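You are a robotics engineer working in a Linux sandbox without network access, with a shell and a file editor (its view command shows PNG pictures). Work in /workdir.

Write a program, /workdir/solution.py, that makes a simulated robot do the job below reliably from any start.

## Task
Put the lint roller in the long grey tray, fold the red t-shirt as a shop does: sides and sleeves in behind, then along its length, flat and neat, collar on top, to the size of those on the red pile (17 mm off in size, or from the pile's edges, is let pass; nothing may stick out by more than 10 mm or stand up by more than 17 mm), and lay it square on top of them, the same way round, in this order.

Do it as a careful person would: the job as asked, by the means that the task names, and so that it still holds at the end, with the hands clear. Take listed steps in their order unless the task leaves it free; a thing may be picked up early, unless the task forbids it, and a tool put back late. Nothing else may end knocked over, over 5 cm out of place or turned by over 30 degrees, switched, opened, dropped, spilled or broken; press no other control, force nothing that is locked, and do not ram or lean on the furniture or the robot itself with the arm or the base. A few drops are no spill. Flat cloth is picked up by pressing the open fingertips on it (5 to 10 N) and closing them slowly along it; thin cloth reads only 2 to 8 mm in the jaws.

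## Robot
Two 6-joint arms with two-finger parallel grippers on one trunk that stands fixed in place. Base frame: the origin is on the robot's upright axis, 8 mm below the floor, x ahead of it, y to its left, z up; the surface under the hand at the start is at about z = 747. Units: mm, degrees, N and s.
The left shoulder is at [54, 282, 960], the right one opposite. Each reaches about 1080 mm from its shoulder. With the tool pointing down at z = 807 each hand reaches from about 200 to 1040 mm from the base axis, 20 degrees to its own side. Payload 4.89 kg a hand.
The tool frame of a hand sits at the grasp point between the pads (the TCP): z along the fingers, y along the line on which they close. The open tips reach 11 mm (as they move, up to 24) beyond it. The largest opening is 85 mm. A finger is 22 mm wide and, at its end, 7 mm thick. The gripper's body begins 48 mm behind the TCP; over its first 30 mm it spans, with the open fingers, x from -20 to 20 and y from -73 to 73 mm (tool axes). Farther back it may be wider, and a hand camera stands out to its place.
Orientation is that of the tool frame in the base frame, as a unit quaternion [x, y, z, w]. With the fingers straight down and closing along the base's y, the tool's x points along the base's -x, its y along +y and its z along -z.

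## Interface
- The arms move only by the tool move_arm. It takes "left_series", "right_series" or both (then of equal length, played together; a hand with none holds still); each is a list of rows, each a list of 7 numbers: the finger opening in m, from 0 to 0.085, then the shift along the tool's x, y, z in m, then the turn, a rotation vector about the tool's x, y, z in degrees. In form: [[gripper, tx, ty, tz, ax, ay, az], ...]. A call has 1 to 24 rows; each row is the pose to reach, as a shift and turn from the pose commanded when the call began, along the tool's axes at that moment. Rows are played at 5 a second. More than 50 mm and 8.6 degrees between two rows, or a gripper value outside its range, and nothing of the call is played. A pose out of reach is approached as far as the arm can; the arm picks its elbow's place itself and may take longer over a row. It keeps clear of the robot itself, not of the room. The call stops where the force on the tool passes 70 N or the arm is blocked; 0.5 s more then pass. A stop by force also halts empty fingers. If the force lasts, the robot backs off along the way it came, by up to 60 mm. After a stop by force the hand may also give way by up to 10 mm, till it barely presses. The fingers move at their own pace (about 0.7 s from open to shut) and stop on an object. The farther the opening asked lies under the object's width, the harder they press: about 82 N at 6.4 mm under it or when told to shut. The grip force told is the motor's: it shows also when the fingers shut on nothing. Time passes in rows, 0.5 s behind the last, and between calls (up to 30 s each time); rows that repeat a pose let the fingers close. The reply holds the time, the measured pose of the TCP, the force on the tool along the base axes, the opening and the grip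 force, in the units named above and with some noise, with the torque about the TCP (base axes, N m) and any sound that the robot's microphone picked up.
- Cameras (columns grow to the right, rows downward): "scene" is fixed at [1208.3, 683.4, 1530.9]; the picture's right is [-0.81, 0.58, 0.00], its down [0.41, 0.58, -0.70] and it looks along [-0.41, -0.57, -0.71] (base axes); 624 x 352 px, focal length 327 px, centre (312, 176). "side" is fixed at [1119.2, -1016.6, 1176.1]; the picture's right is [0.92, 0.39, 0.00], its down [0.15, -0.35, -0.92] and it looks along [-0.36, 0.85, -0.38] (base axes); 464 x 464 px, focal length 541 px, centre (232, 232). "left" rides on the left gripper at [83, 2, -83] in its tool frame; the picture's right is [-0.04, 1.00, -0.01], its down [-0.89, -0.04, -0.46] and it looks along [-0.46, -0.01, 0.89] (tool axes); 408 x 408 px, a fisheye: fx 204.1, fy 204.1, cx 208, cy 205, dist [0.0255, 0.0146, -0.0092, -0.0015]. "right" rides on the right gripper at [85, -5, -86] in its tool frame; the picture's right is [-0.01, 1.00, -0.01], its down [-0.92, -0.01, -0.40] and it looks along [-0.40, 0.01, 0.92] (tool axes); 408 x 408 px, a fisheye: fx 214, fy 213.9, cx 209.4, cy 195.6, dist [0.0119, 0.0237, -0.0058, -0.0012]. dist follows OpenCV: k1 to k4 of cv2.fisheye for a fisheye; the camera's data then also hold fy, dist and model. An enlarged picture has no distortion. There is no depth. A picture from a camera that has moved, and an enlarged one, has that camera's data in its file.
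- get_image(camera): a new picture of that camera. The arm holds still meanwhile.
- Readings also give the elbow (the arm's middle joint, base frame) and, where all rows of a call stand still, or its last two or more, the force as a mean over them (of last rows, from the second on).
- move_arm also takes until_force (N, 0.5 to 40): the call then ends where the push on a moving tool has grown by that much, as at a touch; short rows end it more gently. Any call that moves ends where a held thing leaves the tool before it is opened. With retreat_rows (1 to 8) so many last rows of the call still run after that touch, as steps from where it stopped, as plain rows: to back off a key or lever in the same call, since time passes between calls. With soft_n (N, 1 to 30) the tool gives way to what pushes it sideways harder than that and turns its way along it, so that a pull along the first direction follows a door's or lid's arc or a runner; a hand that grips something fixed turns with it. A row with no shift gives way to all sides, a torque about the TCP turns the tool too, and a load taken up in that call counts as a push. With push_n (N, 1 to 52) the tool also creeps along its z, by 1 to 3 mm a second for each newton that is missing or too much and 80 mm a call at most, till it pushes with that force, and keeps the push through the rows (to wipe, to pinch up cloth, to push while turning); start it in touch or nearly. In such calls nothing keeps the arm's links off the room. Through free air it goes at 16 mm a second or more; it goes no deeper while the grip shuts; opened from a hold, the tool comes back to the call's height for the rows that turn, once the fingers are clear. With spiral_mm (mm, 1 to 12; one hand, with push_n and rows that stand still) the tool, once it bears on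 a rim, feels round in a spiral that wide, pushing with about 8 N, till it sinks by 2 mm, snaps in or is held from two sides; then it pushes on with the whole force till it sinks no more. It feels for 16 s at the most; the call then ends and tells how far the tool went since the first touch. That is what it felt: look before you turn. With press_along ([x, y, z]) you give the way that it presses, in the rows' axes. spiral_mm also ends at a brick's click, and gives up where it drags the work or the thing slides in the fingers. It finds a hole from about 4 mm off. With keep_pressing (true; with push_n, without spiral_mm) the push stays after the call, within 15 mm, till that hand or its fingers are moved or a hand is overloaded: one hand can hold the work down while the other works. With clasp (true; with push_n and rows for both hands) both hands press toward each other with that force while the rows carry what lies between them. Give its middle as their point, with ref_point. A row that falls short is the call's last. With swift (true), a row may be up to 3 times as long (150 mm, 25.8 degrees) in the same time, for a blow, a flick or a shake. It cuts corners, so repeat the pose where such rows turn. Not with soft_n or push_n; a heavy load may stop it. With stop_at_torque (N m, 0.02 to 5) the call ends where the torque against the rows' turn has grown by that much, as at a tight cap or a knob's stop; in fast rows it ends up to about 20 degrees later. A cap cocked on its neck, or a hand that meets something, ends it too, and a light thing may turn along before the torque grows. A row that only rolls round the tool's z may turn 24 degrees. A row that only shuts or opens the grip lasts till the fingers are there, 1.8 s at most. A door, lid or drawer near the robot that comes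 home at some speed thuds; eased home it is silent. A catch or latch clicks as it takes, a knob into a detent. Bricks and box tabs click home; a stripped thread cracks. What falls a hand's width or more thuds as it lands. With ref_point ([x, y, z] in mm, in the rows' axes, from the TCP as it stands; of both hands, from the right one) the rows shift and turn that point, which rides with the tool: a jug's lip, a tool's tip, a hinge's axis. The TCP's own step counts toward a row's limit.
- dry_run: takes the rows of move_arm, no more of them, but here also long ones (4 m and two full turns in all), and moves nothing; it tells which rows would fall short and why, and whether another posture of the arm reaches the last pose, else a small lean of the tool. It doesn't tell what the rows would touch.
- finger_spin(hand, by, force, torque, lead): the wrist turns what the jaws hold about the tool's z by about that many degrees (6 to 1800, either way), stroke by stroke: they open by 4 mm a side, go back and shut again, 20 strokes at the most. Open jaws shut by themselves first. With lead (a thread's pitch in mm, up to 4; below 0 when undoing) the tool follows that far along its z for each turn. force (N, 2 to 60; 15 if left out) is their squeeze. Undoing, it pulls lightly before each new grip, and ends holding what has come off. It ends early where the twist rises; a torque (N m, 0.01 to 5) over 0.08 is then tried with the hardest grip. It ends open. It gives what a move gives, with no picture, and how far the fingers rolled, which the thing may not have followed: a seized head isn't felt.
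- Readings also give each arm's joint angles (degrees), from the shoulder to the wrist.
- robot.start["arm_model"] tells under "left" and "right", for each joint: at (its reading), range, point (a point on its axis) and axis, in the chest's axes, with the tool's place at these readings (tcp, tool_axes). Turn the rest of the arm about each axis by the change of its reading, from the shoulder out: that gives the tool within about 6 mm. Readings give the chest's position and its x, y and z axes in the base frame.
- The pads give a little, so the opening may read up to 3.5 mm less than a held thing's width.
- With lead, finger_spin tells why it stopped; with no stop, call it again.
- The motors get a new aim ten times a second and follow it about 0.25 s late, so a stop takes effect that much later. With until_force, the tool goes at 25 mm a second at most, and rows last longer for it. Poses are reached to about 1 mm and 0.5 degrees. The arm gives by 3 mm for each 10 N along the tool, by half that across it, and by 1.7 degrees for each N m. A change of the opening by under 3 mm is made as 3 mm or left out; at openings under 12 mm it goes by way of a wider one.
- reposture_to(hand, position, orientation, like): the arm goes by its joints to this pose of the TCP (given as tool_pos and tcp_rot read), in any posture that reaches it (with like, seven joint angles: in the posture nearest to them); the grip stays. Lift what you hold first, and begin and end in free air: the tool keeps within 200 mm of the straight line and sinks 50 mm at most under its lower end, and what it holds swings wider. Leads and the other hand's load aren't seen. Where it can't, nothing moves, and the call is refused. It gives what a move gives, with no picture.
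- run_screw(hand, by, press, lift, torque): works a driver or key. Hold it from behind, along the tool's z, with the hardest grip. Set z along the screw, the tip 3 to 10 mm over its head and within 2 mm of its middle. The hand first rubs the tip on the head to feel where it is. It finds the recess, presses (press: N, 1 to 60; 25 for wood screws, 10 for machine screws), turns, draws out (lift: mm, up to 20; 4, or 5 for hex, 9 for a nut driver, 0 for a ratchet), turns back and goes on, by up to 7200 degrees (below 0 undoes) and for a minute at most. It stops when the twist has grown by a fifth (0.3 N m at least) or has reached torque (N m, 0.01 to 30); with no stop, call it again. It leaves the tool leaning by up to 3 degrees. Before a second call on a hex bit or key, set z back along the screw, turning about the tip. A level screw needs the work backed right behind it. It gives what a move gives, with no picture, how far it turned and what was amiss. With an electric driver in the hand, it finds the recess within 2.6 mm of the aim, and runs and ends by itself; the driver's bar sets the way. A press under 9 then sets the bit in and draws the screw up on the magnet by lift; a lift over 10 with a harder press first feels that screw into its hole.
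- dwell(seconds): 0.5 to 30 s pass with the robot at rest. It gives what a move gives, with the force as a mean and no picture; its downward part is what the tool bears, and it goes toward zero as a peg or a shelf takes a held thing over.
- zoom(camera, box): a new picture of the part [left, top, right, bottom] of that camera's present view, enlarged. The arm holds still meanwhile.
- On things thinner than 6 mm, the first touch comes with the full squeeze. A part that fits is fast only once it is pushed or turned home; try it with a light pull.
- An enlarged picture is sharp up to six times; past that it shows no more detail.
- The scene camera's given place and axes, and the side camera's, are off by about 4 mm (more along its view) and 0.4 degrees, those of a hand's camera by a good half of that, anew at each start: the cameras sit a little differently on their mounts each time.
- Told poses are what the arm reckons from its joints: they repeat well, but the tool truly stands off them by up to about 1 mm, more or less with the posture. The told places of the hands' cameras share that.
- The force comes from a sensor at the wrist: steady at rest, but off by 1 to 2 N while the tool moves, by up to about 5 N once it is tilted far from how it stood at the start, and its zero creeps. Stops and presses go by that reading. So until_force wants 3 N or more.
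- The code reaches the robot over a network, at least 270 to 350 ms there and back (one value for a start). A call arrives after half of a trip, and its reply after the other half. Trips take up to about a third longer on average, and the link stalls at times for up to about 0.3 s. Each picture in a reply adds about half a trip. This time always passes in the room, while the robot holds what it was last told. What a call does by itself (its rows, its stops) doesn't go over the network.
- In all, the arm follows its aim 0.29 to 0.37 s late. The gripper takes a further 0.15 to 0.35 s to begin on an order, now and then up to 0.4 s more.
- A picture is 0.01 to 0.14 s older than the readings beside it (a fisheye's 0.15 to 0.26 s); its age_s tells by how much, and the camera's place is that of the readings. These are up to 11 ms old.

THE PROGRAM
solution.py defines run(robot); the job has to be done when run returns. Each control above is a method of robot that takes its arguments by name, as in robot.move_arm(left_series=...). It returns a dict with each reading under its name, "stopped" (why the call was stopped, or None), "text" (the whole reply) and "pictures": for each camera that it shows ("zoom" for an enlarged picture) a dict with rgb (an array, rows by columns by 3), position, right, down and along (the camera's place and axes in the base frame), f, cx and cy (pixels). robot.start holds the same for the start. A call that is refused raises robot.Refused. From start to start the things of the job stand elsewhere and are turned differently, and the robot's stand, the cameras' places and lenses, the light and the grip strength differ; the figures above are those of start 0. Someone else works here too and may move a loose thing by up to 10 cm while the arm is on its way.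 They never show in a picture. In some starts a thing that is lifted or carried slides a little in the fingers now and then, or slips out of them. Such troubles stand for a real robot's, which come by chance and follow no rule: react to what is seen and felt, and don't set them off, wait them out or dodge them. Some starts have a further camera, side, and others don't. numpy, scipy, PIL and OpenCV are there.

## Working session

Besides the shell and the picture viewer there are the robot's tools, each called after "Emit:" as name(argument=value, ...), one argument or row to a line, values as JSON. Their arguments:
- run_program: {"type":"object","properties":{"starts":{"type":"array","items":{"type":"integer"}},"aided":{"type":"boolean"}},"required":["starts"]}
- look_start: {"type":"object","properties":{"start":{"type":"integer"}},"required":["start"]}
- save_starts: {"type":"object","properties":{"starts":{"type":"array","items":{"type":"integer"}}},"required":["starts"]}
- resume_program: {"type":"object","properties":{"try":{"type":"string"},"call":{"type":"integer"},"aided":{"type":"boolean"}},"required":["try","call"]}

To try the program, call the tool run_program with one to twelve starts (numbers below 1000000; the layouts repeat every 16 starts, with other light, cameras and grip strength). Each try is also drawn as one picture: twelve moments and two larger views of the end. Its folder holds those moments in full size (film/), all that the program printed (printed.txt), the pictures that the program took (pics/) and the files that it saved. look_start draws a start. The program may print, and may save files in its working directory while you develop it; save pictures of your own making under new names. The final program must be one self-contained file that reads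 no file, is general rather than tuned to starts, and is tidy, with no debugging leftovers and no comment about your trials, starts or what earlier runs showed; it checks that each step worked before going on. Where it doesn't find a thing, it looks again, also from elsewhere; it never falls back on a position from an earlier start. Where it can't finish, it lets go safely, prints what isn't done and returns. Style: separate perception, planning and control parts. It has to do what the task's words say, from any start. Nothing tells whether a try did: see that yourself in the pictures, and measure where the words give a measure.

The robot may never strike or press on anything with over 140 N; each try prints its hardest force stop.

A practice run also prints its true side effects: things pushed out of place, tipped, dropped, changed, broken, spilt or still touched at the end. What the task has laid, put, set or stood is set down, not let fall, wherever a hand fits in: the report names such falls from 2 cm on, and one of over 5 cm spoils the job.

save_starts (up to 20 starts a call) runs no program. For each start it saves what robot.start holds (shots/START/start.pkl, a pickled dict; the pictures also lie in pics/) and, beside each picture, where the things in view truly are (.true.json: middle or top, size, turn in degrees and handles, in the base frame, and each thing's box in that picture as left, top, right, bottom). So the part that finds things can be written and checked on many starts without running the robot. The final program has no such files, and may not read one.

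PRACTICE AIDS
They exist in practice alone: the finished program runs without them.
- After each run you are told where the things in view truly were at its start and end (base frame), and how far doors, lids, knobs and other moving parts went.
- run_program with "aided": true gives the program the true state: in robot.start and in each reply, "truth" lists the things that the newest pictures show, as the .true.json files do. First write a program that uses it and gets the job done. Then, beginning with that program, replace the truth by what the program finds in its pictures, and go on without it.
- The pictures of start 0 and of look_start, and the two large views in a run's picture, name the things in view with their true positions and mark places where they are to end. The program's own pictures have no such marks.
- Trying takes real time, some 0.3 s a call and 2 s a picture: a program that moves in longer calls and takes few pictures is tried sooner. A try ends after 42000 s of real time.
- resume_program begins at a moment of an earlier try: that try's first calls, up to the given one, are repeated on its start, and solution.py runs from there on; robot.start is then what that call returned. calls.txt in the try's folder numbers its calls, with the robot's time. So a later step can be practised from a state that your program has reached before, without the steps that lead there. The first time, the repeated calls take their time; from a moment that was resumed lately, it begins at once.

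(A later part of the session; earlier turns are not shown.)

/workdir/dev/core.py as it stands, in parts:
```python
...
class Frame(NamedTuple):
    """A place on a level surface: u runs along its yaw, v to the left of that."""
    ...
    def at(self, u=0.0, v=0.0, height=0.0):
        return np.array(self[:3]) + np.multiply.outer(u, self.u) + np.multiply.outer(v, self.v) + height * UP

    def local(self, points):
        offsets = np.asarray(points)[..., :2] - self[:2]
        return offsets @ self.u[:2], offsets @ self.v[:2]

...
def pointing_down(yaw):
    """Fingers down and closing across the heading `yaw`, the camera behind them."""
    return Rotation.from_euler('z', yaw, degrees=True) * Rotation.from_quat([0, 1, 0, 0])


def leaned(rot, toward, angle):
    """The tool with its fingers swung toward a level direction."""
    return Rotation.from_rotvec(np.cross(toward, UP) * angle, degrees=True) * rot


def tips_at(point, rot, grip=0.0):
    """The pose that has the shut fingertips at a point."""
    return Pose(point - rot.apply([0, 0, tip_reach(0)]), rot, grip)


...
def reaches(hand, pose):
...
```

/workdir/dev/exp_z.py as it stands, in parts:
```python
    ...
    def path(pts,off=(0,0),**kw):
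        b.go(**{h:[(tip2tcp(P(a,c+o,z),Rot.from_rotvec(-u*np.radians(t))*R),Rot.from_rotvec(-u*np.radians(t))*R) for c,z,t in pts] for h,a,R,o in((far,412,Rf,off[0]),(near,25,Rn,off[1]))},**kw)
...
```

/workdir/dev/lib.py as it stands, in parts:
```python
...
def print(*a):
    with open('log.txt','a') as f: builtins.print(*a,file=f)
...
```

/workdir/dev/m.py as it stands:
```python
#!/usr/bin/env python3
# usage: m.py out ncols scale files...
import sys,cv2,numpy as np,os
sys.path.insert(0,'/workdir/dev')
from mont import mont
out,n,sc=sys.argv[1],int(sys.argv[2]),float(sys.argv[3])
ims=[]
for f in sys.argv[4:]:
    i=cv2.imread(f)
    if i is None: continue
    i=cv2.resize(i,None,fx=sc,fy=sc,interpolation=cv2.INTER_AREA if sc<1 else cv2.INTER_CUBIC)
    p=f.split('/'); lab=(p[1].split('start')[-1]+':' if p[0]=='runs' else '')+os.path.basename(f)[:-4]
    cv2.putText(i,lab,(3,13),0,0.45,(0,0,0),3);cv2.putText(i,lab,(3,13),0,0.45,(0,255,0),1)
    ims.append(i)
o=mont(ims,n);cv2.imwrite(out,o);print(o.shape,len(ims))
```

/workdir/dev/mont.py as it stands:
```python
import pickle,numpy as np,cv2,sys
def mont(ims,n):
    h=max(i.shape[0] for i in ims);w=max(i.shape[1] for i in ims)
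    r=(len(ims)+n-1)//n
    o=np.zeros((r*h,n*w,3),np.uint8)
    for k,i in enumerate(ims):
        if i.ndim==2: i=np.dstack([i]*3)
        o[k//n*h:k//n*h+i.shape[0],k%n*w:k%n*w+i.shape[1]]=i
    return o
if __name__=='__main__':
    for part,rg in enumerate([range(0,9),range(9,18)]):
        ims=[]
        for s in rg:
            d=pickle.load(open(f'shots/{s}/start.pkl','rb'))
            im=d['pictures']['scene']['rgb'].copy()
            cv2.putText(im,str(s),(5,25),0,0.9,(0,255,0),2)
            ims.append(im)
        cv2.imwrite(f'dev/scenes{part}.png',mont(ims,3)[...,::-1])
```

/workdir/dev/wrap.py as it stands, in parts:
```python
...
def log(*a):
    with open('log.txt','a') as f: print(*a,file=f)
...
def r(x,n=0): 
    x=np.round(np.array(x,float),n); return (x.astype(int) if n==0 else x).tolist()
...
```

```bash
cd /workdir; python3 dev/m.py dev/a.png 6 0.8 runs/011_start225/t0[78]* runs/011_start225/t10* runs/011_start225/v_* runs/011_start227/t*fold* runs/011_start227/v_* runs/011_start234/t*strip* runs/011_start234/t*fold*
```

```text
(864, 2226, 3) 10
```

View /workdir/dev/a.png

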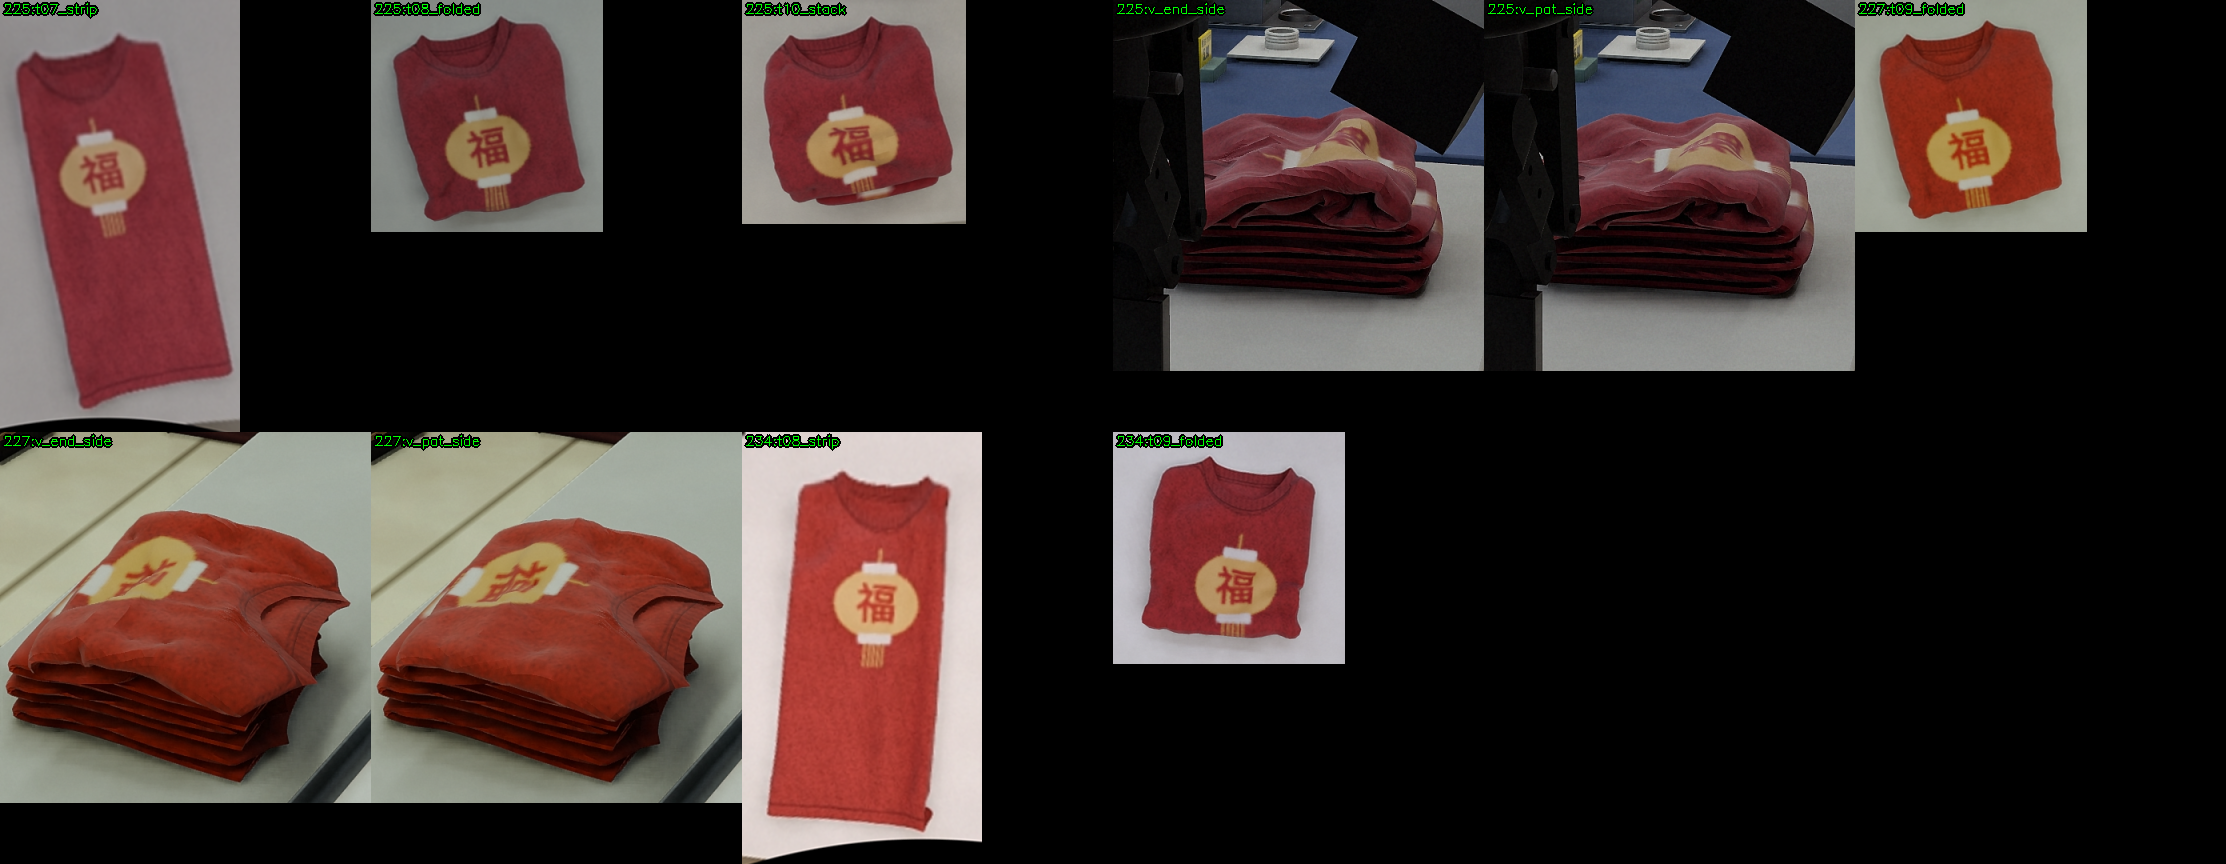

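View /workdir/start0/pics/000_scene.png

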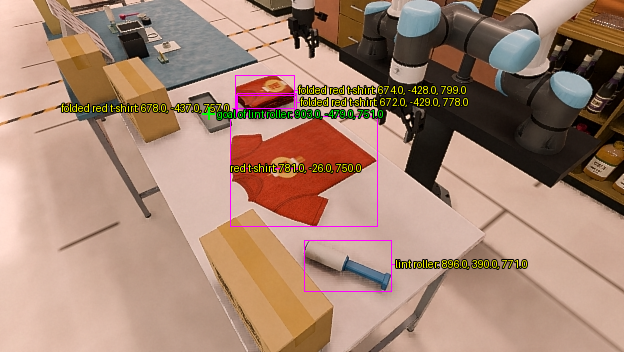

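```bash
cd /workdir; cat > dev/t_reach.py <<'EOF'
import sys,json,glob; sys.path.insert(0,'/workdir/dev')
from core import *
def things(n):
    d=json.load(open(glob.glob(f'shots/{n}/pics/*scene.true.json')[0]))
    return d if isinstance(d,list) else d.get('things',d)
ns=sorted(int(x.split('/')[1]) for x in glob.glob('shots/*'))
for n in ns:
    T=things(n); p=max((t for t in T if t['name']=='folded red t-shirt'),key=lambda t:t['centre'][2])
    P=Frame(*p['centre'][:2],p['foot_top_z'][1],p['yaw']+90)
    out=[]
    for tilt,lean in ((15,10),(45,20),(70,30),(80,40),(90,45)):
        rot=leaned(leaned(pointing_down(P.yaw-90),-P.v,lean),P.u,tilt)
        us=[u for u in range(-200,260,2) if reaches('left',tips_at(P.at(u,58,200),rot))]
        out.append(max(us) if us else None)
    sh=[t for t in T if t['name']=='red t-shirt'][0]; tr=[t for t in T if 'tray' in t['name']]
    print(n,p['centre'],P.yaw,out,'shirt',sh['centre'][:2],'tray',tr[0].get('top') if tr else None)
EOF
python3 dev/t_reach.py
```

```text
0 [674.0, -428.0, 799.0] -2.0 [-102, 78, 130, 132, 116] shirt [781.0, -26.0] tray [903.0, -479.0, 751.0]
1 [675.0, -421.0, 788.0] 10.0 [-142, 98, 162, 176, 162] shirt [759.0, 0.0] tray [939.0, -402.0, 740.0]
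2 [559.0, -439.0, 788.0] -2.0 [-2, 178, 228, 230, 214] shirt [733.0, -27.0] tray [836.0, -448.0, 740.0]
3 [660.0, -309.0, 783.0] 8.0 [90, 258, 258, 258, 258] shirt [766.0, 94.0] tray [867.0, -334.0, 735.0]
4 [589.0, -410.0, 787.0] -10.0 [8, 162, 206, 200, 180] shirt [759.0, -25.0] tray [848.0, -448.0, 739.0]
5 [614.0, -381.0, 782.0] -4.0 [30, 188, 232, 228, 210] shirt [773.0, -73.0] tray [874.0, -539.0, 734.0]
6 [646.0, -310.0, 785.0] -3.0 [78, 228, 258, 258, 240] shirt [752.0, 50.0] tray [872.0, -389.0, 737.0]
7 [640.0, -398.0, 797.0] -4.0 [-22, 142, 190, 188, 172] shirt [769.0, -40.0] tray [861.0, -494.0, 748.0]
8 [685.0, -410.0, 796.0] -3.0 [-82, 88, 138, 138, 120] shirt [769.0, 39.0] tray [940.0, -331.0, 748.0]
9 [583.0, -360.0, 790.0] -3.0 [80, 240, 258, 258, 258] shirt [766.0, -12.0] tray [847.0, -425.0, 742.0]
10 [610.0, -330.0, 788.0] -2.0 [92, 248, 258, 258, 258] shirt [776.0, 45.0] tray [866.0, -378.0, 740.0]
11 [659.0, -476.0, 794.0] -9.0 [-138, 30, 80, 78, 60] shirt [789.0, -55.0] tray [939.0, -487.0, 746.0]
12 [648.0, -343.0, 795.0] -5.0 [34, 188, 232, 224, 206] shirt [763.0, 28.0] tray [898.0, -414.0, 747.0]
13 [627.0, -375.0, 799.0] -1.0 [18, 188, 236, 234, 218] shirt [765.0, 54.0] tray [880.0, -363.0, 751.0]
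14 [626.0, -388.0, 801.0] -4.0 [0, 166, 214, 212, 194] shirt [793.0, 48.0] tray [856.0, -381.0, 753.0]
15 [617.0, -436.0, 799.0] -10.0 [-52, 108, 156, 152, 134] shirt [786.0, -39.0] tray [893.0, -474.0, 751.0]
16 [673.0, -428.0, 799.0] -2.0 [-100, 78, 132, 134, 118] shirt [781.0, -27.0] tray [903.0, -479.0, 751.0]
17 [675.0, -421.0, 788.0] 10.0 [-142, 98, 162, 176, 162] shirt [759.0, 0.0] tray [939.0, -402.0, 740.0]
18 [559.0, -439.0, 788.0] -2.0 [-2, 178, 228, 230, 214] shirt [733.0, -27.0] tray [836.0, -448.0, 740.0]
19 [660.0, -309.0, 783.0] 8.0 [90, 258, 258, 258, 258] shirt [766.0, 94.0] tray [866.0, -334.0, 735.0]
```

```bash
cd /workdir; for d in runs/008_start*; do echo $d; grep -E "^(rev|strip|taper|packet|up|down|end) " $d/printed.txt | grep -v " rt" | cut -c1-220; done 2>/dev/null | head -70
```

```text
runs/008_start114
runs/008_start130
runs/008_start146
runs/008_start162
runs/008_start178
runs/008_start18
runs/008_start2
runs/008_start34
runs/008_start50
runs/008_start66
runs/008_start82
runs/008_start98
```

```bash
cd /workdir; for d in runs/008_start*; do echo $d; grep -hE "(rev|strip|packet|up) own|taper" $d/*.txt | cut -c1-200; done 2>/dev/null | head -72
```

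```text
runs/008_start114
rev own [[-1, -36, 122], [-3, 57, 3], [337, 152, 5], [347, -13, 33]] neck [432, -39, 90] top 188.0 corn [[337, 152], [-3, 57], [0, -55], [446, -53]]
strip own [[3, 47, 1], [0, -29, 1], [332, 52, 1], [339, -33, 5]] neck [431, -5, 1] top 25.0 corn [[410, 92], [1, 94], [-2, -93], [423, -95]]
taper 14 hw 40 peak 205
up own [[375, 100, 10], [413, -36, 3], [414, 30, 66], [424, 7, 52]] neck [443, -12, 3] top 223.0 corn [[477, 92], [356, 95], [371, -70], [459, -105]]
packet own [[163, 100, 8], [200, -54, 12], [144, 19, 5], [165, 4, 5]] neck [221, -25, 3] top 46.0 corn [[197, 105], [5, 87], [4, -102], [204, -124]]
runs/008_start130
rev own [[-2, -38, 121], [-7, 54, 2], [328, 158, 4], [346, -20, 35]] neck [430, -37, 82] top 187.0 corn [[328, 158], [-7, 54], [0, -55], [444, -53]]
strip own [[-1, 47, 1], [-7, -25, 1], [324, 72, 1], [340, -49, 5]] neck [428, -12, 1] top 23.0 corn [[416, 83], [1, 94], [-4, -94], [429, -84]]
taper -15 hw 40 peak 205
up own [[405, 60, 4], [408, -33, 1], [417, 51, 75], [428, -30, 67]] neck [449, -20, 7] top 220.0 corn [[446, 94], [374, 84], [370, -84], [464, -98]]
packet own [[189, 69, 10], [189, -35, 16], [128, 51, 6], [147, -25, 12]] neck [212, -14, 4] top 43.0 corn [[190, 102], [3, 82], [8, -87], [209, -94]]
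runs/008_start146
rev own [[-1, -38, 123], [-8, 52, 4], [327, 158, 4], [345, -17, 34]] neck [430, -38, 82] top 188.0 corn [[327, 158], [-8, 52], [0, -58], [446, -52]]
strip own [[6, 50, 1], [0, -27, 1], [328, 57, 1], [342, -33, 5]] neck [434, -9, 1] top 27.0 corn [[423, 86], [11, 92], [0, -90], [429, -90]]
taper 14 hw 55 peak 185
up own [[384, 74, 1], [377, -24, 1], [407, 46, 53], [419, 7, 36]] neck [460, -6, 1] top 204.0 corn [[460, 108], [368, 97], [360, -87], [458, -83]]
packet own [[188, 81, 7], [191, -36, 8], [136, 42, 5], [159, 1, 8]] neck [230, -18, 1] top 47.0 corn [[212, 106], [20, 96], [8, -96], [217, -106]]
runs/008_start162
rev own [[-1, -37, 124], [-3, 42, 1], [334, 155, 2], [344, -8, 35]] neck [430, -36, 88] top 189.0 corn [[334, 155], [-4, 49], [1, -55], [445, -54]]
strip own [[-5, 51, 1], [-7, -35, 1], [322, 54, 1], [332, -39, 5]] neck [422, -8, 1] top 30.0 corn [[414, 76], [1, 89], [-7, -94], [421, -89]]
taper 14 hw 55 peak 205
up own [[410, 55, 3], [421, -39, 3], [399, 26, 80], [427, -16, 76]] neck [448, -11, 13] top 223.0 corn [[456, 91], [382, 85], [381, -83], [466, -98]]
packet own [[190, 64, 7], [194, -44, 7], [115, 27, 5], [139, -9, 15]] neck [211, -8, 1] top 41.0 corn [[192, 94], [8, 87], [15, -95], [206, -99]]
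runs/008_start178
rev own [[-1, -39, 124], [-3, 46, 3], [333, 149, 5], [346, -20, 37]] neck [431, -33, 97] top 189.0 corn [[333, 149], [-3, 46], [0, -57], [445, -41]]
strip own [[-2, 46, 1], [-4, -23, 1], [329, 71, 1], [337, -44, 5]] neck [427, -6, 1] top 23.0 corn [[414, 87], [-1, 93], [-3, -94], [426, -87]]
taper -15 hw 55 peak 205
up own [[412, 61, 5], [415, -47, 2], [418, 48, 78], [430, -29, 80]] neck [464, -7, 16] top 224.0 corn [[460, 90], [389, 96], [383, -96], [479, -88]]
packet own [[196, 65, 8], [192, -51, 6], [130, 48, 6], [142, -26, 12]] neck [210, -3, 3] top 41.0 corn [[189, 101], [9, 95], [5, -86], [214, -84]]
runs/008_start18
rev own [[-1, -40, 122], [-7, 51, 3], [328, 157, 4], [346, -19, 35]] neck [431, -37, 84] top 189.0 corn [[328, 157], [-7, 51], [0, -57], [446, -52]]
strip own [[0, 56, 1], [-2, -25, 1], [325, 60, 1], [341, -36, 5]] neck [431, -8, 1] top 26.0 corn [[419, 87], [7, 96], [-2, -92], [427, -90]]
taper 14 hw 40 peak 205
up own [[399, 96, 1], [410, -47, 1], [410, 38, 73], [430, -18, 72]] neck [453, -14, 5] top 219.0 corn [[464, 91], [374, 105], [369, -83], [457, -104]]
packet own [[216, 135, 16], [201, -71, 7], [145, 30, 5], [148, -21, 10]] neck [221, -36, 3] top 46.0 corn [[216, 135], [33, 108], [0, -78], [195, -123]]
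runs/008_start2
rev own [[-3, -36, 120], [-8, 56, 3], [328, 157, 5], [344, -17, 35]] neck [429, -36, 84] top 187.0 corn [[328, 157], [-8, 56], [-2, -53], [445, -49]]
strip own [[1, 44, 1], [-2, -29, 1], [326, 53, 1], [340, -41, 5]] neck [429, -11, 1] top 24.0 corn [[417, 84], [2, 91], [-3, -95], [426, -93]]
taper 14 hw 40 peak 185
up own [[356, 50, 1], [366, -35, 1], [405, 41, 59], [418, -25, 47]] neck [449, -18, 1] top 202.0 corn [[442, 88], [344, 92], [337, -91], [449, -97]]
packet own [[200, 73, 7], [192, -44, 7], [128, 42, 5], [148, -23, 10]] neck [220, -17, 2] top 38.0 corn [[201, 98], [10, 94], [3, -96], [209, -105]]
runs/008_start34
rev own [[0, -36, 123], [-3, 50, 2], [334, 152, 4], [350, -18, 36]] neck [432, -37, 90] top 188.0 corn [[334, 152], [-3, 50], [2, -56], [447, -50]]
strip own [[1, 44, 1], [-2, -32, 1], [334, 64, 1], [343, -51, 5]] neck [431, -13, 1] top 25.0 corn [[428, 63], [2, 91], [-1, -97], [427, -94]]
taper -15 hw 40 peak 205
up own [[408, 59, 7], [409, -24, 13], [419, 40, 71], [432, -29, 64]] neck [452, -24, 7] top 222.0 corn [[446, 90], [375, 79], [385, -83], [464, -104]]
packet own [[189, 62, 10], [176, -24, 12], [130, 41, 22], [156, -28, 22]] neck [217, -17, 1] top 43.0 corn [[199, 98], [9, 86], [7, -88], [212, -106]]
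runs/008_start50
rev own [[0, -38, 120], [-6, 55, 3], [331, 158, 5], [349, -18, 37]] neck [432, -38, 83] top 187.0 corn [[331, 158], [-6, 55], [0, -55], [447, -52]]
strip own [[6, 45, 1], [0, -27, 1], [330, 54, 1], [340, -34, 5]] neck [433, -10, 1] top 26.0 corn [[422, 85], [7, 92], [-1, -92], [429, -92]]
taper 14 hw 55 peak 185
up own [[382, 66, 1], [376, -26, 1], [404, 39, 52], [418, 0, 37]] neck [469, -11, 1] top 202.0 corn [[460, 103], [372, 108], [356, -93], [462, -90]]
packet own [[187, 79, 6], [187, -32, 8], [132, 38, 5], [152, -7, 9]] neck [225, -15, 1] top 43.0 corn [[203, 108], [8, 93], [5, -95], [215, -105]]
runs/008_start66
rev own [[-2, -38, 122], [-4, 53, 1], [334, 153, 2], [346, -17, 34]] neck [429, -32, 94] top 188.0 corn [[334, 153], [-4, 53], [0, -55], [443, -43]]
strip own [[-1, 61, 2], [0, -23, 1], [327, 57, 1], [338, -39, 5]] neck [428, -3, 1] top 26.0 corn [[416, 88], [7, 100], [-2, -93], [423, -92]]
taper 14 hw 55 peak 205
up own [[408, 79, 7], [408, -31, 8], [409, 37, 65], [423, -25, 72]] neck [442, 0, 4] top 219.0 corn [[454, 101], [382, 92], [406, -94], [464, -87]]
packet own [[190, 75, 12], [187, -35, 5], [134, 30, 5], [135, -21, 10]] neck [215, -2, 1] top 41.0 corn [[202, 95], [14, 93], [10, -96], [211, -102]]
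runs/008_start82
rev own [[-2, -37, 123], [-8, 51, 2], [327, 156, 4], [344, -13, 35]] neck [429, -38, 83] top 189.0 corn [[327, 156], [-8, 51], [0, -56], [444, -55]]
strip own [[0, 49, 1], [-6, -28, 1], [326, 74, 1], [343, -50, 5]] neck [430, -9, 1] top 24.0 corn [[419, 88], [2, 95], [-3, -95], [430, -80]]
taper -15 hw 55 peak 205
up own [[401, 58, 13], [401, -37, 1], [413, 48, 69], [430, -17, 53]] neck [454, -20, 7] top 220.0 corn [[472, 76], [368, 94], [369, -78], [456, -100]]
packet own [[175, 65, 9], [200, -41, 13], [134, 47, 11], [161, -10, 10]] neck [220, -21, 3] top 42.0 corn [[210, 87], [4, 84], [7, -84], [208, -101]]
runs/008_start98
rev own [[0, -39, 120], [-6, 55, 2], [330, 158, 4], [348, -18, 35]] neck [431, -36, 83] top 188.0 corn [[330, 158], [-6, 55], [0, -55], [446, -52]]
strip own [[-6, 66, 1], [-11, -28, 1], [317, 59, 1], [331, -31, 5]] neck [421, -6, 1] top 27.0 corn [[409, 89], [-5, 102], [-11, -94], [418, -88]]
taper 14 hw 40 peak 185
up own [[368, 89, 1], [362, -20, 1], [411, 32, 57], [420, 3, 43]] neck [446, -17, 1] top 204.0 corn [[466, 95], [357, 123], [336, -79], [450, -107]]
packet own [[197, 139, 19], [179, -32, 2], [134, 24, 5], [149, -1, 7]] neck [199, -33, 2] top 42.0 corn [[197, 139], [12, 99], [-7, -87], [172, -124]]
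```

```bash
cd /workdir; cat > dev/t_strip.py <<'EOF'
import sys,glob,re,pickle; sys.path.insert(0,'/workdir/dev')
from wrap import *
for d in sorted(glob.glob('runs/011_start*')):
    L=open(d+'/log.txt').read()
    m=re.search(r'#(\d+) rt\d+ strip \[(.*?)\]',L)
    if not m: continue
    n=int(m[1]); F=Frame(*map(float,m[2].split(',')))
    print(d,n,F)
    for l in open(d+'/moves.txt'):
        k=int(l.split()[0])
        if n-7<=k<n-2:
            ps=re.findall(r'([lr]):\[(.*?)\] g([\d.]+)',l)
            print('  ',k,[(h,r([*F.local(q:=[float(x) for x in p.split(',')]),q[2]-F.z]),g) for h,p,g in ps])
    print('  ',re.search(r'strip own.*',L)[0])
EOF
python3 dev/t_strip.py
```

```text
runs/011_start224 58 Frame(x=770.0, y=48.6, z=747.5, yaw=2.1)
   51 [('l', [176, -2, 28], '3.5'), ('r', [-145, 6, 27], '2.9')]
   52 [('l', [175, 172, 394], '3.5'), ('r', [-155, 170, 394], '2.9')]
   53 [('l', [173, -132, 207], '3.3'), ('r', [-159, -134, 209], '2.9')]
   54 [('l', [176, 92, 32], '3.3'), ('r', [-157, 84, 34], '2.9')]
   55 [('l', [150, 115, 80], '22.0'), ('r', [-157, 109, 87], '21.6')]
   strip own [[-224, 55, 1], [-220, -65, 1], [109, 29, 1], [111, -62, 5]] neck [207, 17, 1] mid [6, -1, 7] top 26 corn [[202, 96], [-220, 110], [-220, -108], [195, -93]]
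runs/011_start225 42 Frame(x=741.1, y=40.4, z=736.6, yaw=11.9)
   35 [('l', [179, 37, 28], '29.5'), ('r', [-194, 50, 26], '30.0')]
   36 [('l', [180, 36, 28], '2.4'), ('r', [-193, 50, 27], '2.4')]
   37 [('l', [186, 170, 392], '2.4'), ('r', [-192, 180, 395], '2.4')]
   38 [('l', [176, -134, 206], '2.4'), ('r', [-201, -128, 211], '2.4')]
   39 [('l', [182, 87, 30], '2.4'), ('r', [-195, 88, 34], '2.4')]
   strip own [[-219, 60, 1], [-221, -54, 1], [109, 40, 0], [117, -62, 5]] neck [210, 8, 1] mid [9, 0, 6] top 27 corn [[205, 85], [-216, 91], [-220, -101], [200, -93]]
runs/011_start227 59 Frame(x=755.8, y=49.1, z=731.0, yaw=10.9)
   52 [('l', [187, 109, 28], '3.6'), ('r', [-183, 136, 27], '4.0')]
   53 [('l', [185, 170, 391], '3.6'), ('r', [-190, 184, 393], '4.0')]
   54 [('l', [175, -133, 207], '3.2'), ('r', [-203, -126, 212], '4.0')]
   55 [('l', [182, 88, 32], '3.2'), ('r', [-194, 92, 34], '4.0')]
   56 [('l', [156, 113, 80], '22.4'), ('r', [-193, 117, 88], '22.0')]
   strip own [[-223, 57, 2], [-222, -58, 2], [109, 38, 1], [113, -61, 6]] neck [210, 8, 2] mid [8, 2, 6] top 31 corn [[206, 88], [-217, 105], [-220, -101], [197, -92]]
runs/011_start228 161 Frame(x=759.4, y=23.3, z=735.6, yaw=-8.2)
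   154 [('l', [164, 49, 28], '2.9'), ('r', [-209, 18, 26], '3.9')]
   155 [('l', [181, 174, 392], '2.3'), ('r', [-198, 181, 394], '3.9')]
   156 [('l', [169, -130, 206], '2.3'), ('r', [-207, -126, 210], '3.9')]
   157 [('l', [178, 92, 32], '2.3'), ('r', [-199, 90, 34], '3.6')]
   158 [('l', [153, 116, 81], '22.4'), ('r', [-199, 116, 87], '21.6')]
   strip own [[-222, 58, 1], [-223, -59, 1], [102, 37, 0], [117, -45, 5]] neck [209, 8, 1] mid [7, 4, 6] top 28 corn [[-217, 101], [-223, -102], [196, -89], [205, 89]]
runs/011_start229 55 Frame(x=767.9, y=45.1, z=731.0, yaw=0.4)
   48 [('l', [175, -40, 28], '30.4'), ('r', [-198, -30, 26], '30.1')]
   49 [('l', [174, -41, 29], '2.9'), ('r', [-198, -30, 26], '2.9')]
   50 [('l', [181, 173, 392], '2.9'), ('r', [-197, 178, 395], '2.9')]
   51 [('l', [173, -131, 207], '2.9'), ('r', [-203, -132, 211], '2.9')]
   52 [('l', [178, 92, 31], '2.9'), ('r', [-199, 88, 33], '2.9')]
   strip own [[-223, 57, 1], [-224, -62, 1], [102, 40, 0], [116, -51, 5]] neck [207, 9, 1] mid [6, 2, 5] top 22 corn [[204, 87], [-219, 108], [-222, -108], [197, -89]]
runs/011_start234 54 Frame(x=760.1, y=-12.1, z=736.6, yaw=-4.6)
   47 [('l', [-196, -27, 27], '29.6'), ('r', [176, -18, 28], '29.9')]
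   48 [('l', [-196, -27, 28], '3.5'), ('r', [175, -18, 28], '4.1')]
   49 [('l', [-198, -183, 395], '3.5'), ('r', [182, -170, 391], '3.5')]
   50 [('l', [-211, 126, 211], '3.5'), ('r', [169, 129, 207], '3.5')]
   51 [('l', [-202, -92, 33], '3.2'), ('r', [177, -91, 30], '3.5')]
   strip own [[-223, 58, 1], [-220, -61, 1], [113, 61, 5], [106, -37, 1]] neck [206, -10, 1] mid [5, -1, 6] top 26 corn [[192, 91], [-222, 103], [-214, -102], [204, -89]]
runs/011_start239 70 Frame(x=781.1, y=-31.3, z=747.6, yaw=-8.9)
   63 [('l', [-192, -132, 27], '30.4'), ('r', [173, -48, 27], '30.4')]
   64 [('l', [-192, -132, 28], '3.0'), ('r', [173, -48, 27], '3.0')]
   65 [('l', [-199, -184, 393], '3.0'), ('r', [181, -167, 390], '3.0')]
   66 [('l', [-210, 127, 209], '3.0'), ('r', [170, 135, 204], '3.0')]
   67 [('l', [-203, -90, 32], '2.7'), ('r', [178, -85, 28], '3.0')]
   strip own [[-214, 47, 1], [-218, -49, 1], [119, 56, 5], [106, 2, 0]] neck [212, 3, 1] mid [14, 3, 7] top 23 corn [[-214, 102], [-213, -97], [205, -85], [202, 95]]
```

```bash
cd /workdir; for n in 230 235 233 232 236; do echo == $n; grep -v "^  " runs/011_start$n/log.txt | head -12 | cut -c1-170; done; echo; head -40 runs/011_start230/moves.txt | cut -c1-200
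```

```text
== 230
[7] #5 rt11 shirt [758.3, 40.3, 739.0, 4.4] true [752.0, 50.0, 737.0] None
[12] #7 rt16 tray [874.7, -392.2, 739.0, -68.1] 250 94 true [872.0, -389.0, 745.0] -68.0
[16] #10 rt21 lint roller [722.0, 352.4, 739.0, -3.6] 195 23 true [723.0, 353.0, 754.0] -93.0
[37] #24 rt46 lint roller [630.6, 255.4, 733.5, 6.5] 200 23 true [631.0, 256.0, 754.0] -84.0
[79] #42 rt386 tray [825.1, -527.4, 733.5, -52.5] 254 95 true [823.0, -525.0, 745.0] -52.0
[84] #45 rt392 lint roller [620.5, 264.7, 733.5, 5.4] 199 23 true [622.0, 266.0, 754.0] -85.0
[118] #60 rt433 lint roller [827.8, -529.2, 733.5, -52.4] 200 26 true [827.0, -529.0, 758.0] -143.0
table felt 733.5217314044006
[121] #63 rt438 pile [632.0, -318.8, 733.5, -14.3] 227 187 true [628.0, -323.0, 785.0] -112.0
Traceback (most recent call last):
core.Trouble: the shirt was not found

== 235
[9] #5 rt12 shirt [786.1, -55.6, 745.0, 2.7] true [789.0, -54.0, 744.0] None
[14] #8 rt19 tray [938.0, -487.3, 745.0, -108.2] 261 103 true [939.0, -487.0, 754.0] -108.0
[18] #11 rt24 lint roller [895.9, 306.5, 745.0, -23.7] 206 24 true [897.0, 308.0, 763.0] -114.0
[28] #19 rt37 lint roller [814.2, 359.8, 745.0, -24.2] 203 24 true [816.0, 360.0, 763.0] -114.0
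[52] #33 rt66 lint roller [664.2, 158.0, 742.2, 2.6] 205 24 true [667.0, 159.0, 763.0] -87.0
Traceback (most recent call last):
core.Trouble: the tray was not found

== 233
[8] #5 rt11 shirt [810.9, 40.1, 744.0, -1.1] true [820.0, 33.0, 742.0] None
[13] #8 rt19 tray [879.3, -421.6, 744.0, -83.5] 269 102 true [879.0, -417.0, 751.0] -83.0
[18] #11 rt25 lint roller [787.5, 376.1, 744.0, -178.4] 205 25 true [778.0, 377.0, 760.0] 92.0
[47] #25 rt57 lint roller [650.5, 309.3, 739.0, 89.1] 209 25 true [644.0, 313.0, 760.0] -1.0
[56] #30 rt67 lint roller [650.4, 309.1, 739.0, 89.2] 208 25 true [644.0, 313.0, 760.0] -1.0
[64] #35 rt77 lint roller [650.7, 308.9, 739.0, 89.1] 208 25 true [644.0, 313.0, 760.0] -1.0
[73] #40 rt87 lint roller [650.6, 308.8, 739.0, 89.0] 208 25 true [644.0, 313.0, 760.0] -1.0
[82] #45 rt97 lint roller [650.5, 308.6, 739.0, 89.1] 208 25 true [644.0, 313.0, 760.0] -1.0
[90] #50 rt108 lint roller [650.4, 308.4, 739.0, 89.3] 208 25 true [644.0, 313.0, 760.0] -1.0
[99] #55 rt118 lint roller [650.4, 309.2, 739.0, 89.2] 210 25 true [644.0, 313.0, 760.0] -1.0
[108] #60 rt128 lint roller [650.4, 309.0, 739.0, 89.4] 208 25 true [644.0, 313.0, 760.0] -1.0
[117] #65 rt137 lint roller [650.3, 308.8, 739.0, 89.3] 208 25 true [644.0, 313.0, 760.0] -1.0
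== 232
[8] #5 rt11 shirt [768.4, 47.1, 745.0, 9.9] true [769.0, 39.0, 747.0] None
[13] #8 rt18 tray [941.6, -331.7, 745.0, -83.2] 253 97 true [940.0, -331.0, 757.0] -83.0
[18] #10 rt23 lint roller [709.8, 377.2, 745.0, 19.9] 194 21 true [711.0, 377.0, 765.0] -70.0
[42] #23 rt51 lint roller [622.1, 245.1, 744.3, 9.4] 195 21 true [623.0, 244.0, 765.0] -81.0
Traceback (most recent call last):
core.Trouble: a hand fell short of its way

== 236
[8] #6 rt13 shirt [751.1, 17.3, 748.0, 2.2] true [763.0, 28.0, 746.0] None
[29] #22 rt40 tray [894.9, -417.5, 748.0, -109.8] 267 112 true [898.0, -414.0, 755.0] -110.0
[34] #25 rt46 lint roller [670.5, 369.9, 748.0, 115.4] 195 22 true [671.0, 373.0, 765.0] 26.0
[60] #39 rt76 lint roller [565.2, 300.8, 743.3, 92.6] 200 23 true [567.0, 303.0, 765.0] 2.0
[98] #56 rt122 lint roller [893.9, -414.8, 743.3, -109.1] 210 28 true [894.0, -418.0, 768.0] 160.0
table felt 743.3217314044006
[102] #59 rt127 pile [643.2, -343.4, 743.3, -3.8] 222 182 true [648.0, -343.0, 795.0] -95.0
[107] #62 rt134 shirt [748.3, 38.0, 743.3, 9.7] true [763.0, 28.0, 746.0] None
Traceback (most recent call last):
core.Trouble: a hand fell short of its way


1 [2] rt2 l:[772.0, 330.6, 1104.3] g85.1 F[0.2, -0.6, -0.2] r:[772.2, -329.9, 1104.6] g85.1 F[-0.4, -1.1, -0.4] 
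4 [7] rt9 l:[786.4, 41.7, 1097.1] g85.1 F[-0.1, 0.3, 0.1] r:[469.5, -539.9, 1029.7] g85.1 F[-0.2, 0.1, 0.5] 
6 [12] rt15 l:[469.8, 541.2, 1029.1] g85.1 F[0.5, 0.5, 0.9] r:[922.2, -393.2, 995.2] g85.1 F[0.6, -0.6, -0.2] 
8 [16] rt19 l:[779.2, 352.3, 956.1] g85.1 F[0.2, -0.3, 0.4] r:[470.3, -540.6, 1030.3] g85.1 F[-0.3, -0.2, -0.3] 
11 [19] rt23 l:[685.7, 355.4, 833.4] g85.1 F[0.6, -0.1, 0.3] r:[469.7, -539.9, 1029.1] g85.1 F[0.1, -0.2, -0.1] 
13 [21] rt26 l:[685.7, 354.1, 793.8] g50.4 F[0.1, -0.9, 0.7] 
14 [24] rt29 l:[686.1, 354.4, 754.2] g50.4 F[0.2, -0.6, 1.8] stopped in row 12 (left hand): the force on the tool changed by as much as was asked; the commanded pose now lies on the row's line, as far
15 [26] rt30 l:[686.2, 354.2, 762.5] g50.4 F[0.1, -0.2, 0.0] 
16 [28] rt33 l:[686.3, 354.2, 762.3] g22.3 F[0.4, 0.2, 0.0] 
17 [29] rt35 l:[685.8, 354.0, 806.1] g22.3 F[0.7, -0.4, -0.4] 
18 [31] rt38 l:[595.3, 248.6, 807.1] g22.3 F[0.7, 0.4, 1.5] 
19 [33] rt40 l:[595.6, 248.4, 805.6] g22.3 F[0.8, -0.4, 1.1] stopped in row 3 (left hand): the force on the tool changed by as much as was asked; the commanded pose now lies on the row's line, as far 
20 [34] rt42 l:[595.6, 248.4, 805.6] g45.2 F[0.5, 0.0, 0.4] 
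21 [36] rt43 l:[595.3, 249.0, 865.1] g45.2 F[0.4, 0.2, -0.4] 
22 [37] rt45 l:[688.9, 251.3, 951.4] g85.1 F[0.0, -0.3, -0.2] r:[469.4, -540.1, 1023.1] g85.1 F[-0.2, 0.1, 0.3] 
25 [43] rt51 l:[469.5, 539.5, 1023.9] g85.1 F[0.2, -0.2, -0.1] r:[595.1, 251.5, 827.3] g85.1 F[-0.6, 0.2, -0.7] 
27 [45] rt54 r:[596.1, 249.6, 789.5] g50.4 F[-0.2, 0.4, 0.2] 
28 [48] rt57 r:[596.3, 249.6, 755.1] g50.4 F[-0.5, 0.0, 0.8] stopped in row 11 (right hand): the force on the tool changed by as much as was asked; the commanded pose now lies on the row's line, as fa
29 [50] rt58 r:[596.2, 249.5, 763.0] g50.4 F[-0.7, -0.3, 0.0] 
30 [52] rt61 r:[596.2, 249.6, 762.9] g22.3 F[0.5, -0.2, -0.3] 
31 [54] rt63 r:[596.6, 249.7, 806.5] g22.3 F[0.0, 0.0, -0.5] 
32 [59] rt207 r:[860.2, -359.2, 805.9] g22.3 F[-0.4, 0.9, 1.9] 
34 [64] rt332 r:[716.4, 71.8, 811.0] g22.3 F[0.3, -0.3, 0.3] 
35 [67] rt371 r:[593.8, 250.7, 807.7] g22.3 F[-0.1, -0.6, -0.6] 
36 [68] rt374 r:[594.5, 250.6, 805.9] g22.3 F[-0.4, -0.5, 0.0] stopped in row 3 (right hand): the force on the tool changed by as much as was asked; the commanded pose now lies on the row's line, as f
37 [70] rt376 r:[594.0, 250.1, 805.4] g45.2 F[0.5, 0.2, -0.4] 
38 [72] rt378 r:[594.0, 250.1, 865.6] g45.2 F[-0.6, -0.2, -0.2] 
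39 [76] rt381 l:[470.3, 539.8, 1023.5] g85.1 F[0.5, -0.1, 1.0] r:[927.0, -391.2, 993.0] g85.1 F[-0.6, 1.0, -1.1] 
41 [79] rt385 l:[469.2, 540.6, 1023.9] g85.1 F[-0.3, -0.6, -0.1] r:[875.5, -512.6, 991.3] g85.1 F[0.2, 0.2, 0.1] 
43 [84] rt390 l:[689.4, 257.0, 950.7] g85.1 F[-0.3, -0.4, -0.1] r:[470.7, -539.7, 1023.6] g85.1 F[0.0, 0.0, -0.3] 
46 [91] rt397 l:[471.7, 538.5, 1024.5] g85.1 F[0.1, -0.8, 0.3] r:[582.8, 260.1, 825.2] g85.1 F[-0.4, -0.5, -0.3] 
48 [94] rt401 r:[584.3, 260.1, 789.1] g50.0 F[-0.3, -0.1, 0.2] 
49 [97] rt404 r:[584.5, 260.1, 755.1] g50.0 F[-0.3, -0.8, 0.5] stopped in row 11 (right hand): the force on the tool changed by as much as was asked; the commanded pose now lies on the row's line, as 
50 [98] rt405 r:[584.0, 260.2, 763.1] g50.0 F[-0.4, -0.5, -0.8] 
51 [100] rt408 r:[584.0, 260.2, 763.1] g22.3 F[-1.5, -0.8, 1.7] 
52 [101] rt410 r:[583.8, 260.2, 806.7] g22.3 F[0.2, 0.1, -1.4] 
53 [107] rt417 r:[804.3, -498.2, 807.0] g22.3 F[-0.9, 0.2, -0.4] 
55 [109] rt421 r:[803.8, -498.9, 806.9] g22.3 F[-0.5, -0.2, 0.2] 
56 [112] rt425 r:[803.5, -498.6, 766.9] g22.3 F[-1.0, -0.4, 0.6] stopped in row 13 (right hand): the force on the tool changed by as much as was asked; the commanded pose now lies on the row's line, a
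57 [114] rt427 r:[803.4, -498.7, 766.9] g44.8 F[-0.5, -0.8, 0.1] 
```

```bash
cd /workdir; ls runs/011_start230/ runs/011_start230/film runs/011_start230/pics | tr '\n' ' '; sed -n '14p;19p' runs/011_start230/calls.txt | cut -c1-600; grep -E "^(19|36) " runs/011_start230/moves.txt | cut -c1-900; python3 - <<'EOF'
import pickle,cv2,glob,sys
sys.path.insert(0,'dev')
from mont import mont
ims=[]
for f in ['runs/011_start230/c033*','runs/011_start230/c054*','runs/011_start230/c026*']:
    c,t=pickle.load(open(glob.glob(f)[0],'rb')); ims.append(cv2.resize(c['rgb'][...,::-1],None,fx=1.3,fy=1.3)); print(t['lint roller'])
cv2.imwrite('dev/a.png',mont(ims,3))
EOF
```

```text
runs/011_start230/: c002_left_left.pkl c003_right_right.pkl c005_left_left.pkl c007_right_right.pkl c009_left_left.pkl c010_left_zoom.pkl c012_left_left.pkl c023_left_left.pkl c024_left_zoom.pkl c026_right_right.pkl c033_right_right.pkl c040_right_right.pkl c042_right_right.pkl c044_left_left.pkl c045_left_zoom.pkl c047_right_right.pkl c054_right_right.pkl c060_right_right.pkl c062_right_right.pkl c063_right_zoom.pkl c065_left_left.pkl c067_right_right.pkl c069_right_right.pkl c071_left_left.pkl c072_right_right.pkl c074_right_right.pkl c076_right_right.pkl c078_right_right.pkl c080_left_left.pkl c081_right_right.pkl c083_right_right.pkl c085_right_right.pkl c087_right_right.pkl c089_left_left.pkl c090_right_right.pkl c092_right_right.pkl c094_right_right.pkl c096_right_right.pkl c098_left_left.pkl c099_right_right.pkl c101_right_right.pkl c103_right_right.pkl c105_right_right.pkl c106_scene_scene.pkl c108_right_right.pkl c110_right_right.pkl c112_right_right.pkl calls.txt film film.png log.txt moves.txt pics printed.txt solution.py t01_shirt.png t02_tray.png t03_lint.png t04_lint.png t05_tray.png t06_lint.png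 t07_lint.png  runs/011_start230/film: 00_0s.png 01_12s.png 02_29s.png 03_43s.png 04_59s.png 05_76s.png 06_97s.png 07_114s.png 08_138s.png 09_155s.png 10_183s.png 11_192s.png  runs/011_start230/pics: 000_left.json 000_left.png 000_right.json 000_right.png 000_scene.json 000_scene.png 000_side.json 000_side.png 002_left.json 002_left.png 003_right.json 003_right.png 006_left.json 006_left.png 008_right.json 008_right.png 011_left.json 011_left.png 012_zoom.json 012_zoom.png 015_left.json 015_left.png 029_left.json 029_left.png 030_zoom.json 030_zoom.png 033_right.json 033_right.png 043_right.json 043_right.png 052_right.json 052_right.png 054_right.json 054_right.png 057_left.json 057_left.png 058_zoom.json 058_zoom.png 061_right.json 061_right.png 070_right.json 070_right.png 077_right.json 077_right.png 080_right.json 080_right.png 081_zoom.json 081_zoom.png 083_left.json 083_left.png 086_right.json 086_right.png 088_right.json 088_right.png 090_left.json 090_left.png 092_right.json 092_right.png 094_right.json 094_right.png 096_right.json 096_right.png 099_right.json 099_right.png 101_left.json 101_left.png 102_right.json 102_right.png 105_right.json 105_right.png 107_right.json 107_right.png 109_right.json 109_right.png 112_left.json 112_left.png 113_right.json 113_right.png 115_right.json 115_right.png 117_right.json 117_right.png 120_right.json 120_right.png 122_left.json 122_left.png 123_right.json 123_right.png 125_right.json 125_right.png 128_right.json 128_right.png 130_right.json 130_right.png 131_scene.json 131_scene.png 133_right.json 133_right.png 135_right.json 135_right.png 137_right.json 137_right.png 14 24.2 s move_arm
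19 32.6 s move_arm
19 [33] rt40 l:[595.6, 248.4, 805.6] g22.3 F[0.8, -0.4, 1.1] stopped in row 3 (left hand): the force on the tool changed by as much as was asked; the commanded pose now lies on the row's line, as far along as the tool got
36 [68] rt374 r:[594.5, 250.6, 805.9] g22.3 F[-0.4, -0.5, 0.0] stopped in row 3 (right hand): the force on the tool changed by as much as was asked; the commanded pose now lies on the row's line, as far along as the tool got
{'name': 'lint roller', 'centre': [873.0, -392.0, 783.0], 'size': [41.0, 198.0, 41.0], 'yaw': -158.0, 'tilt': 18, 'foot_top_z': [733.0, 833.0]}
{'name': 'lint roller', 'centre': [828.0, -528.0, 798.0], 'size': [41.0, 198.0, 41.0], 'yaw': -142.0, 'tilt': 0, 'foot_top_z': [777.0, 819.0]}
{'name': 'lint roller', 'centre': [631.0, 256.0, 754.0], 'size': [41.0, 198.0, 41.0], 'yaw': -84.0, 'tilt': 0, 'foot_top_z': [733.0, 775.0]}
```

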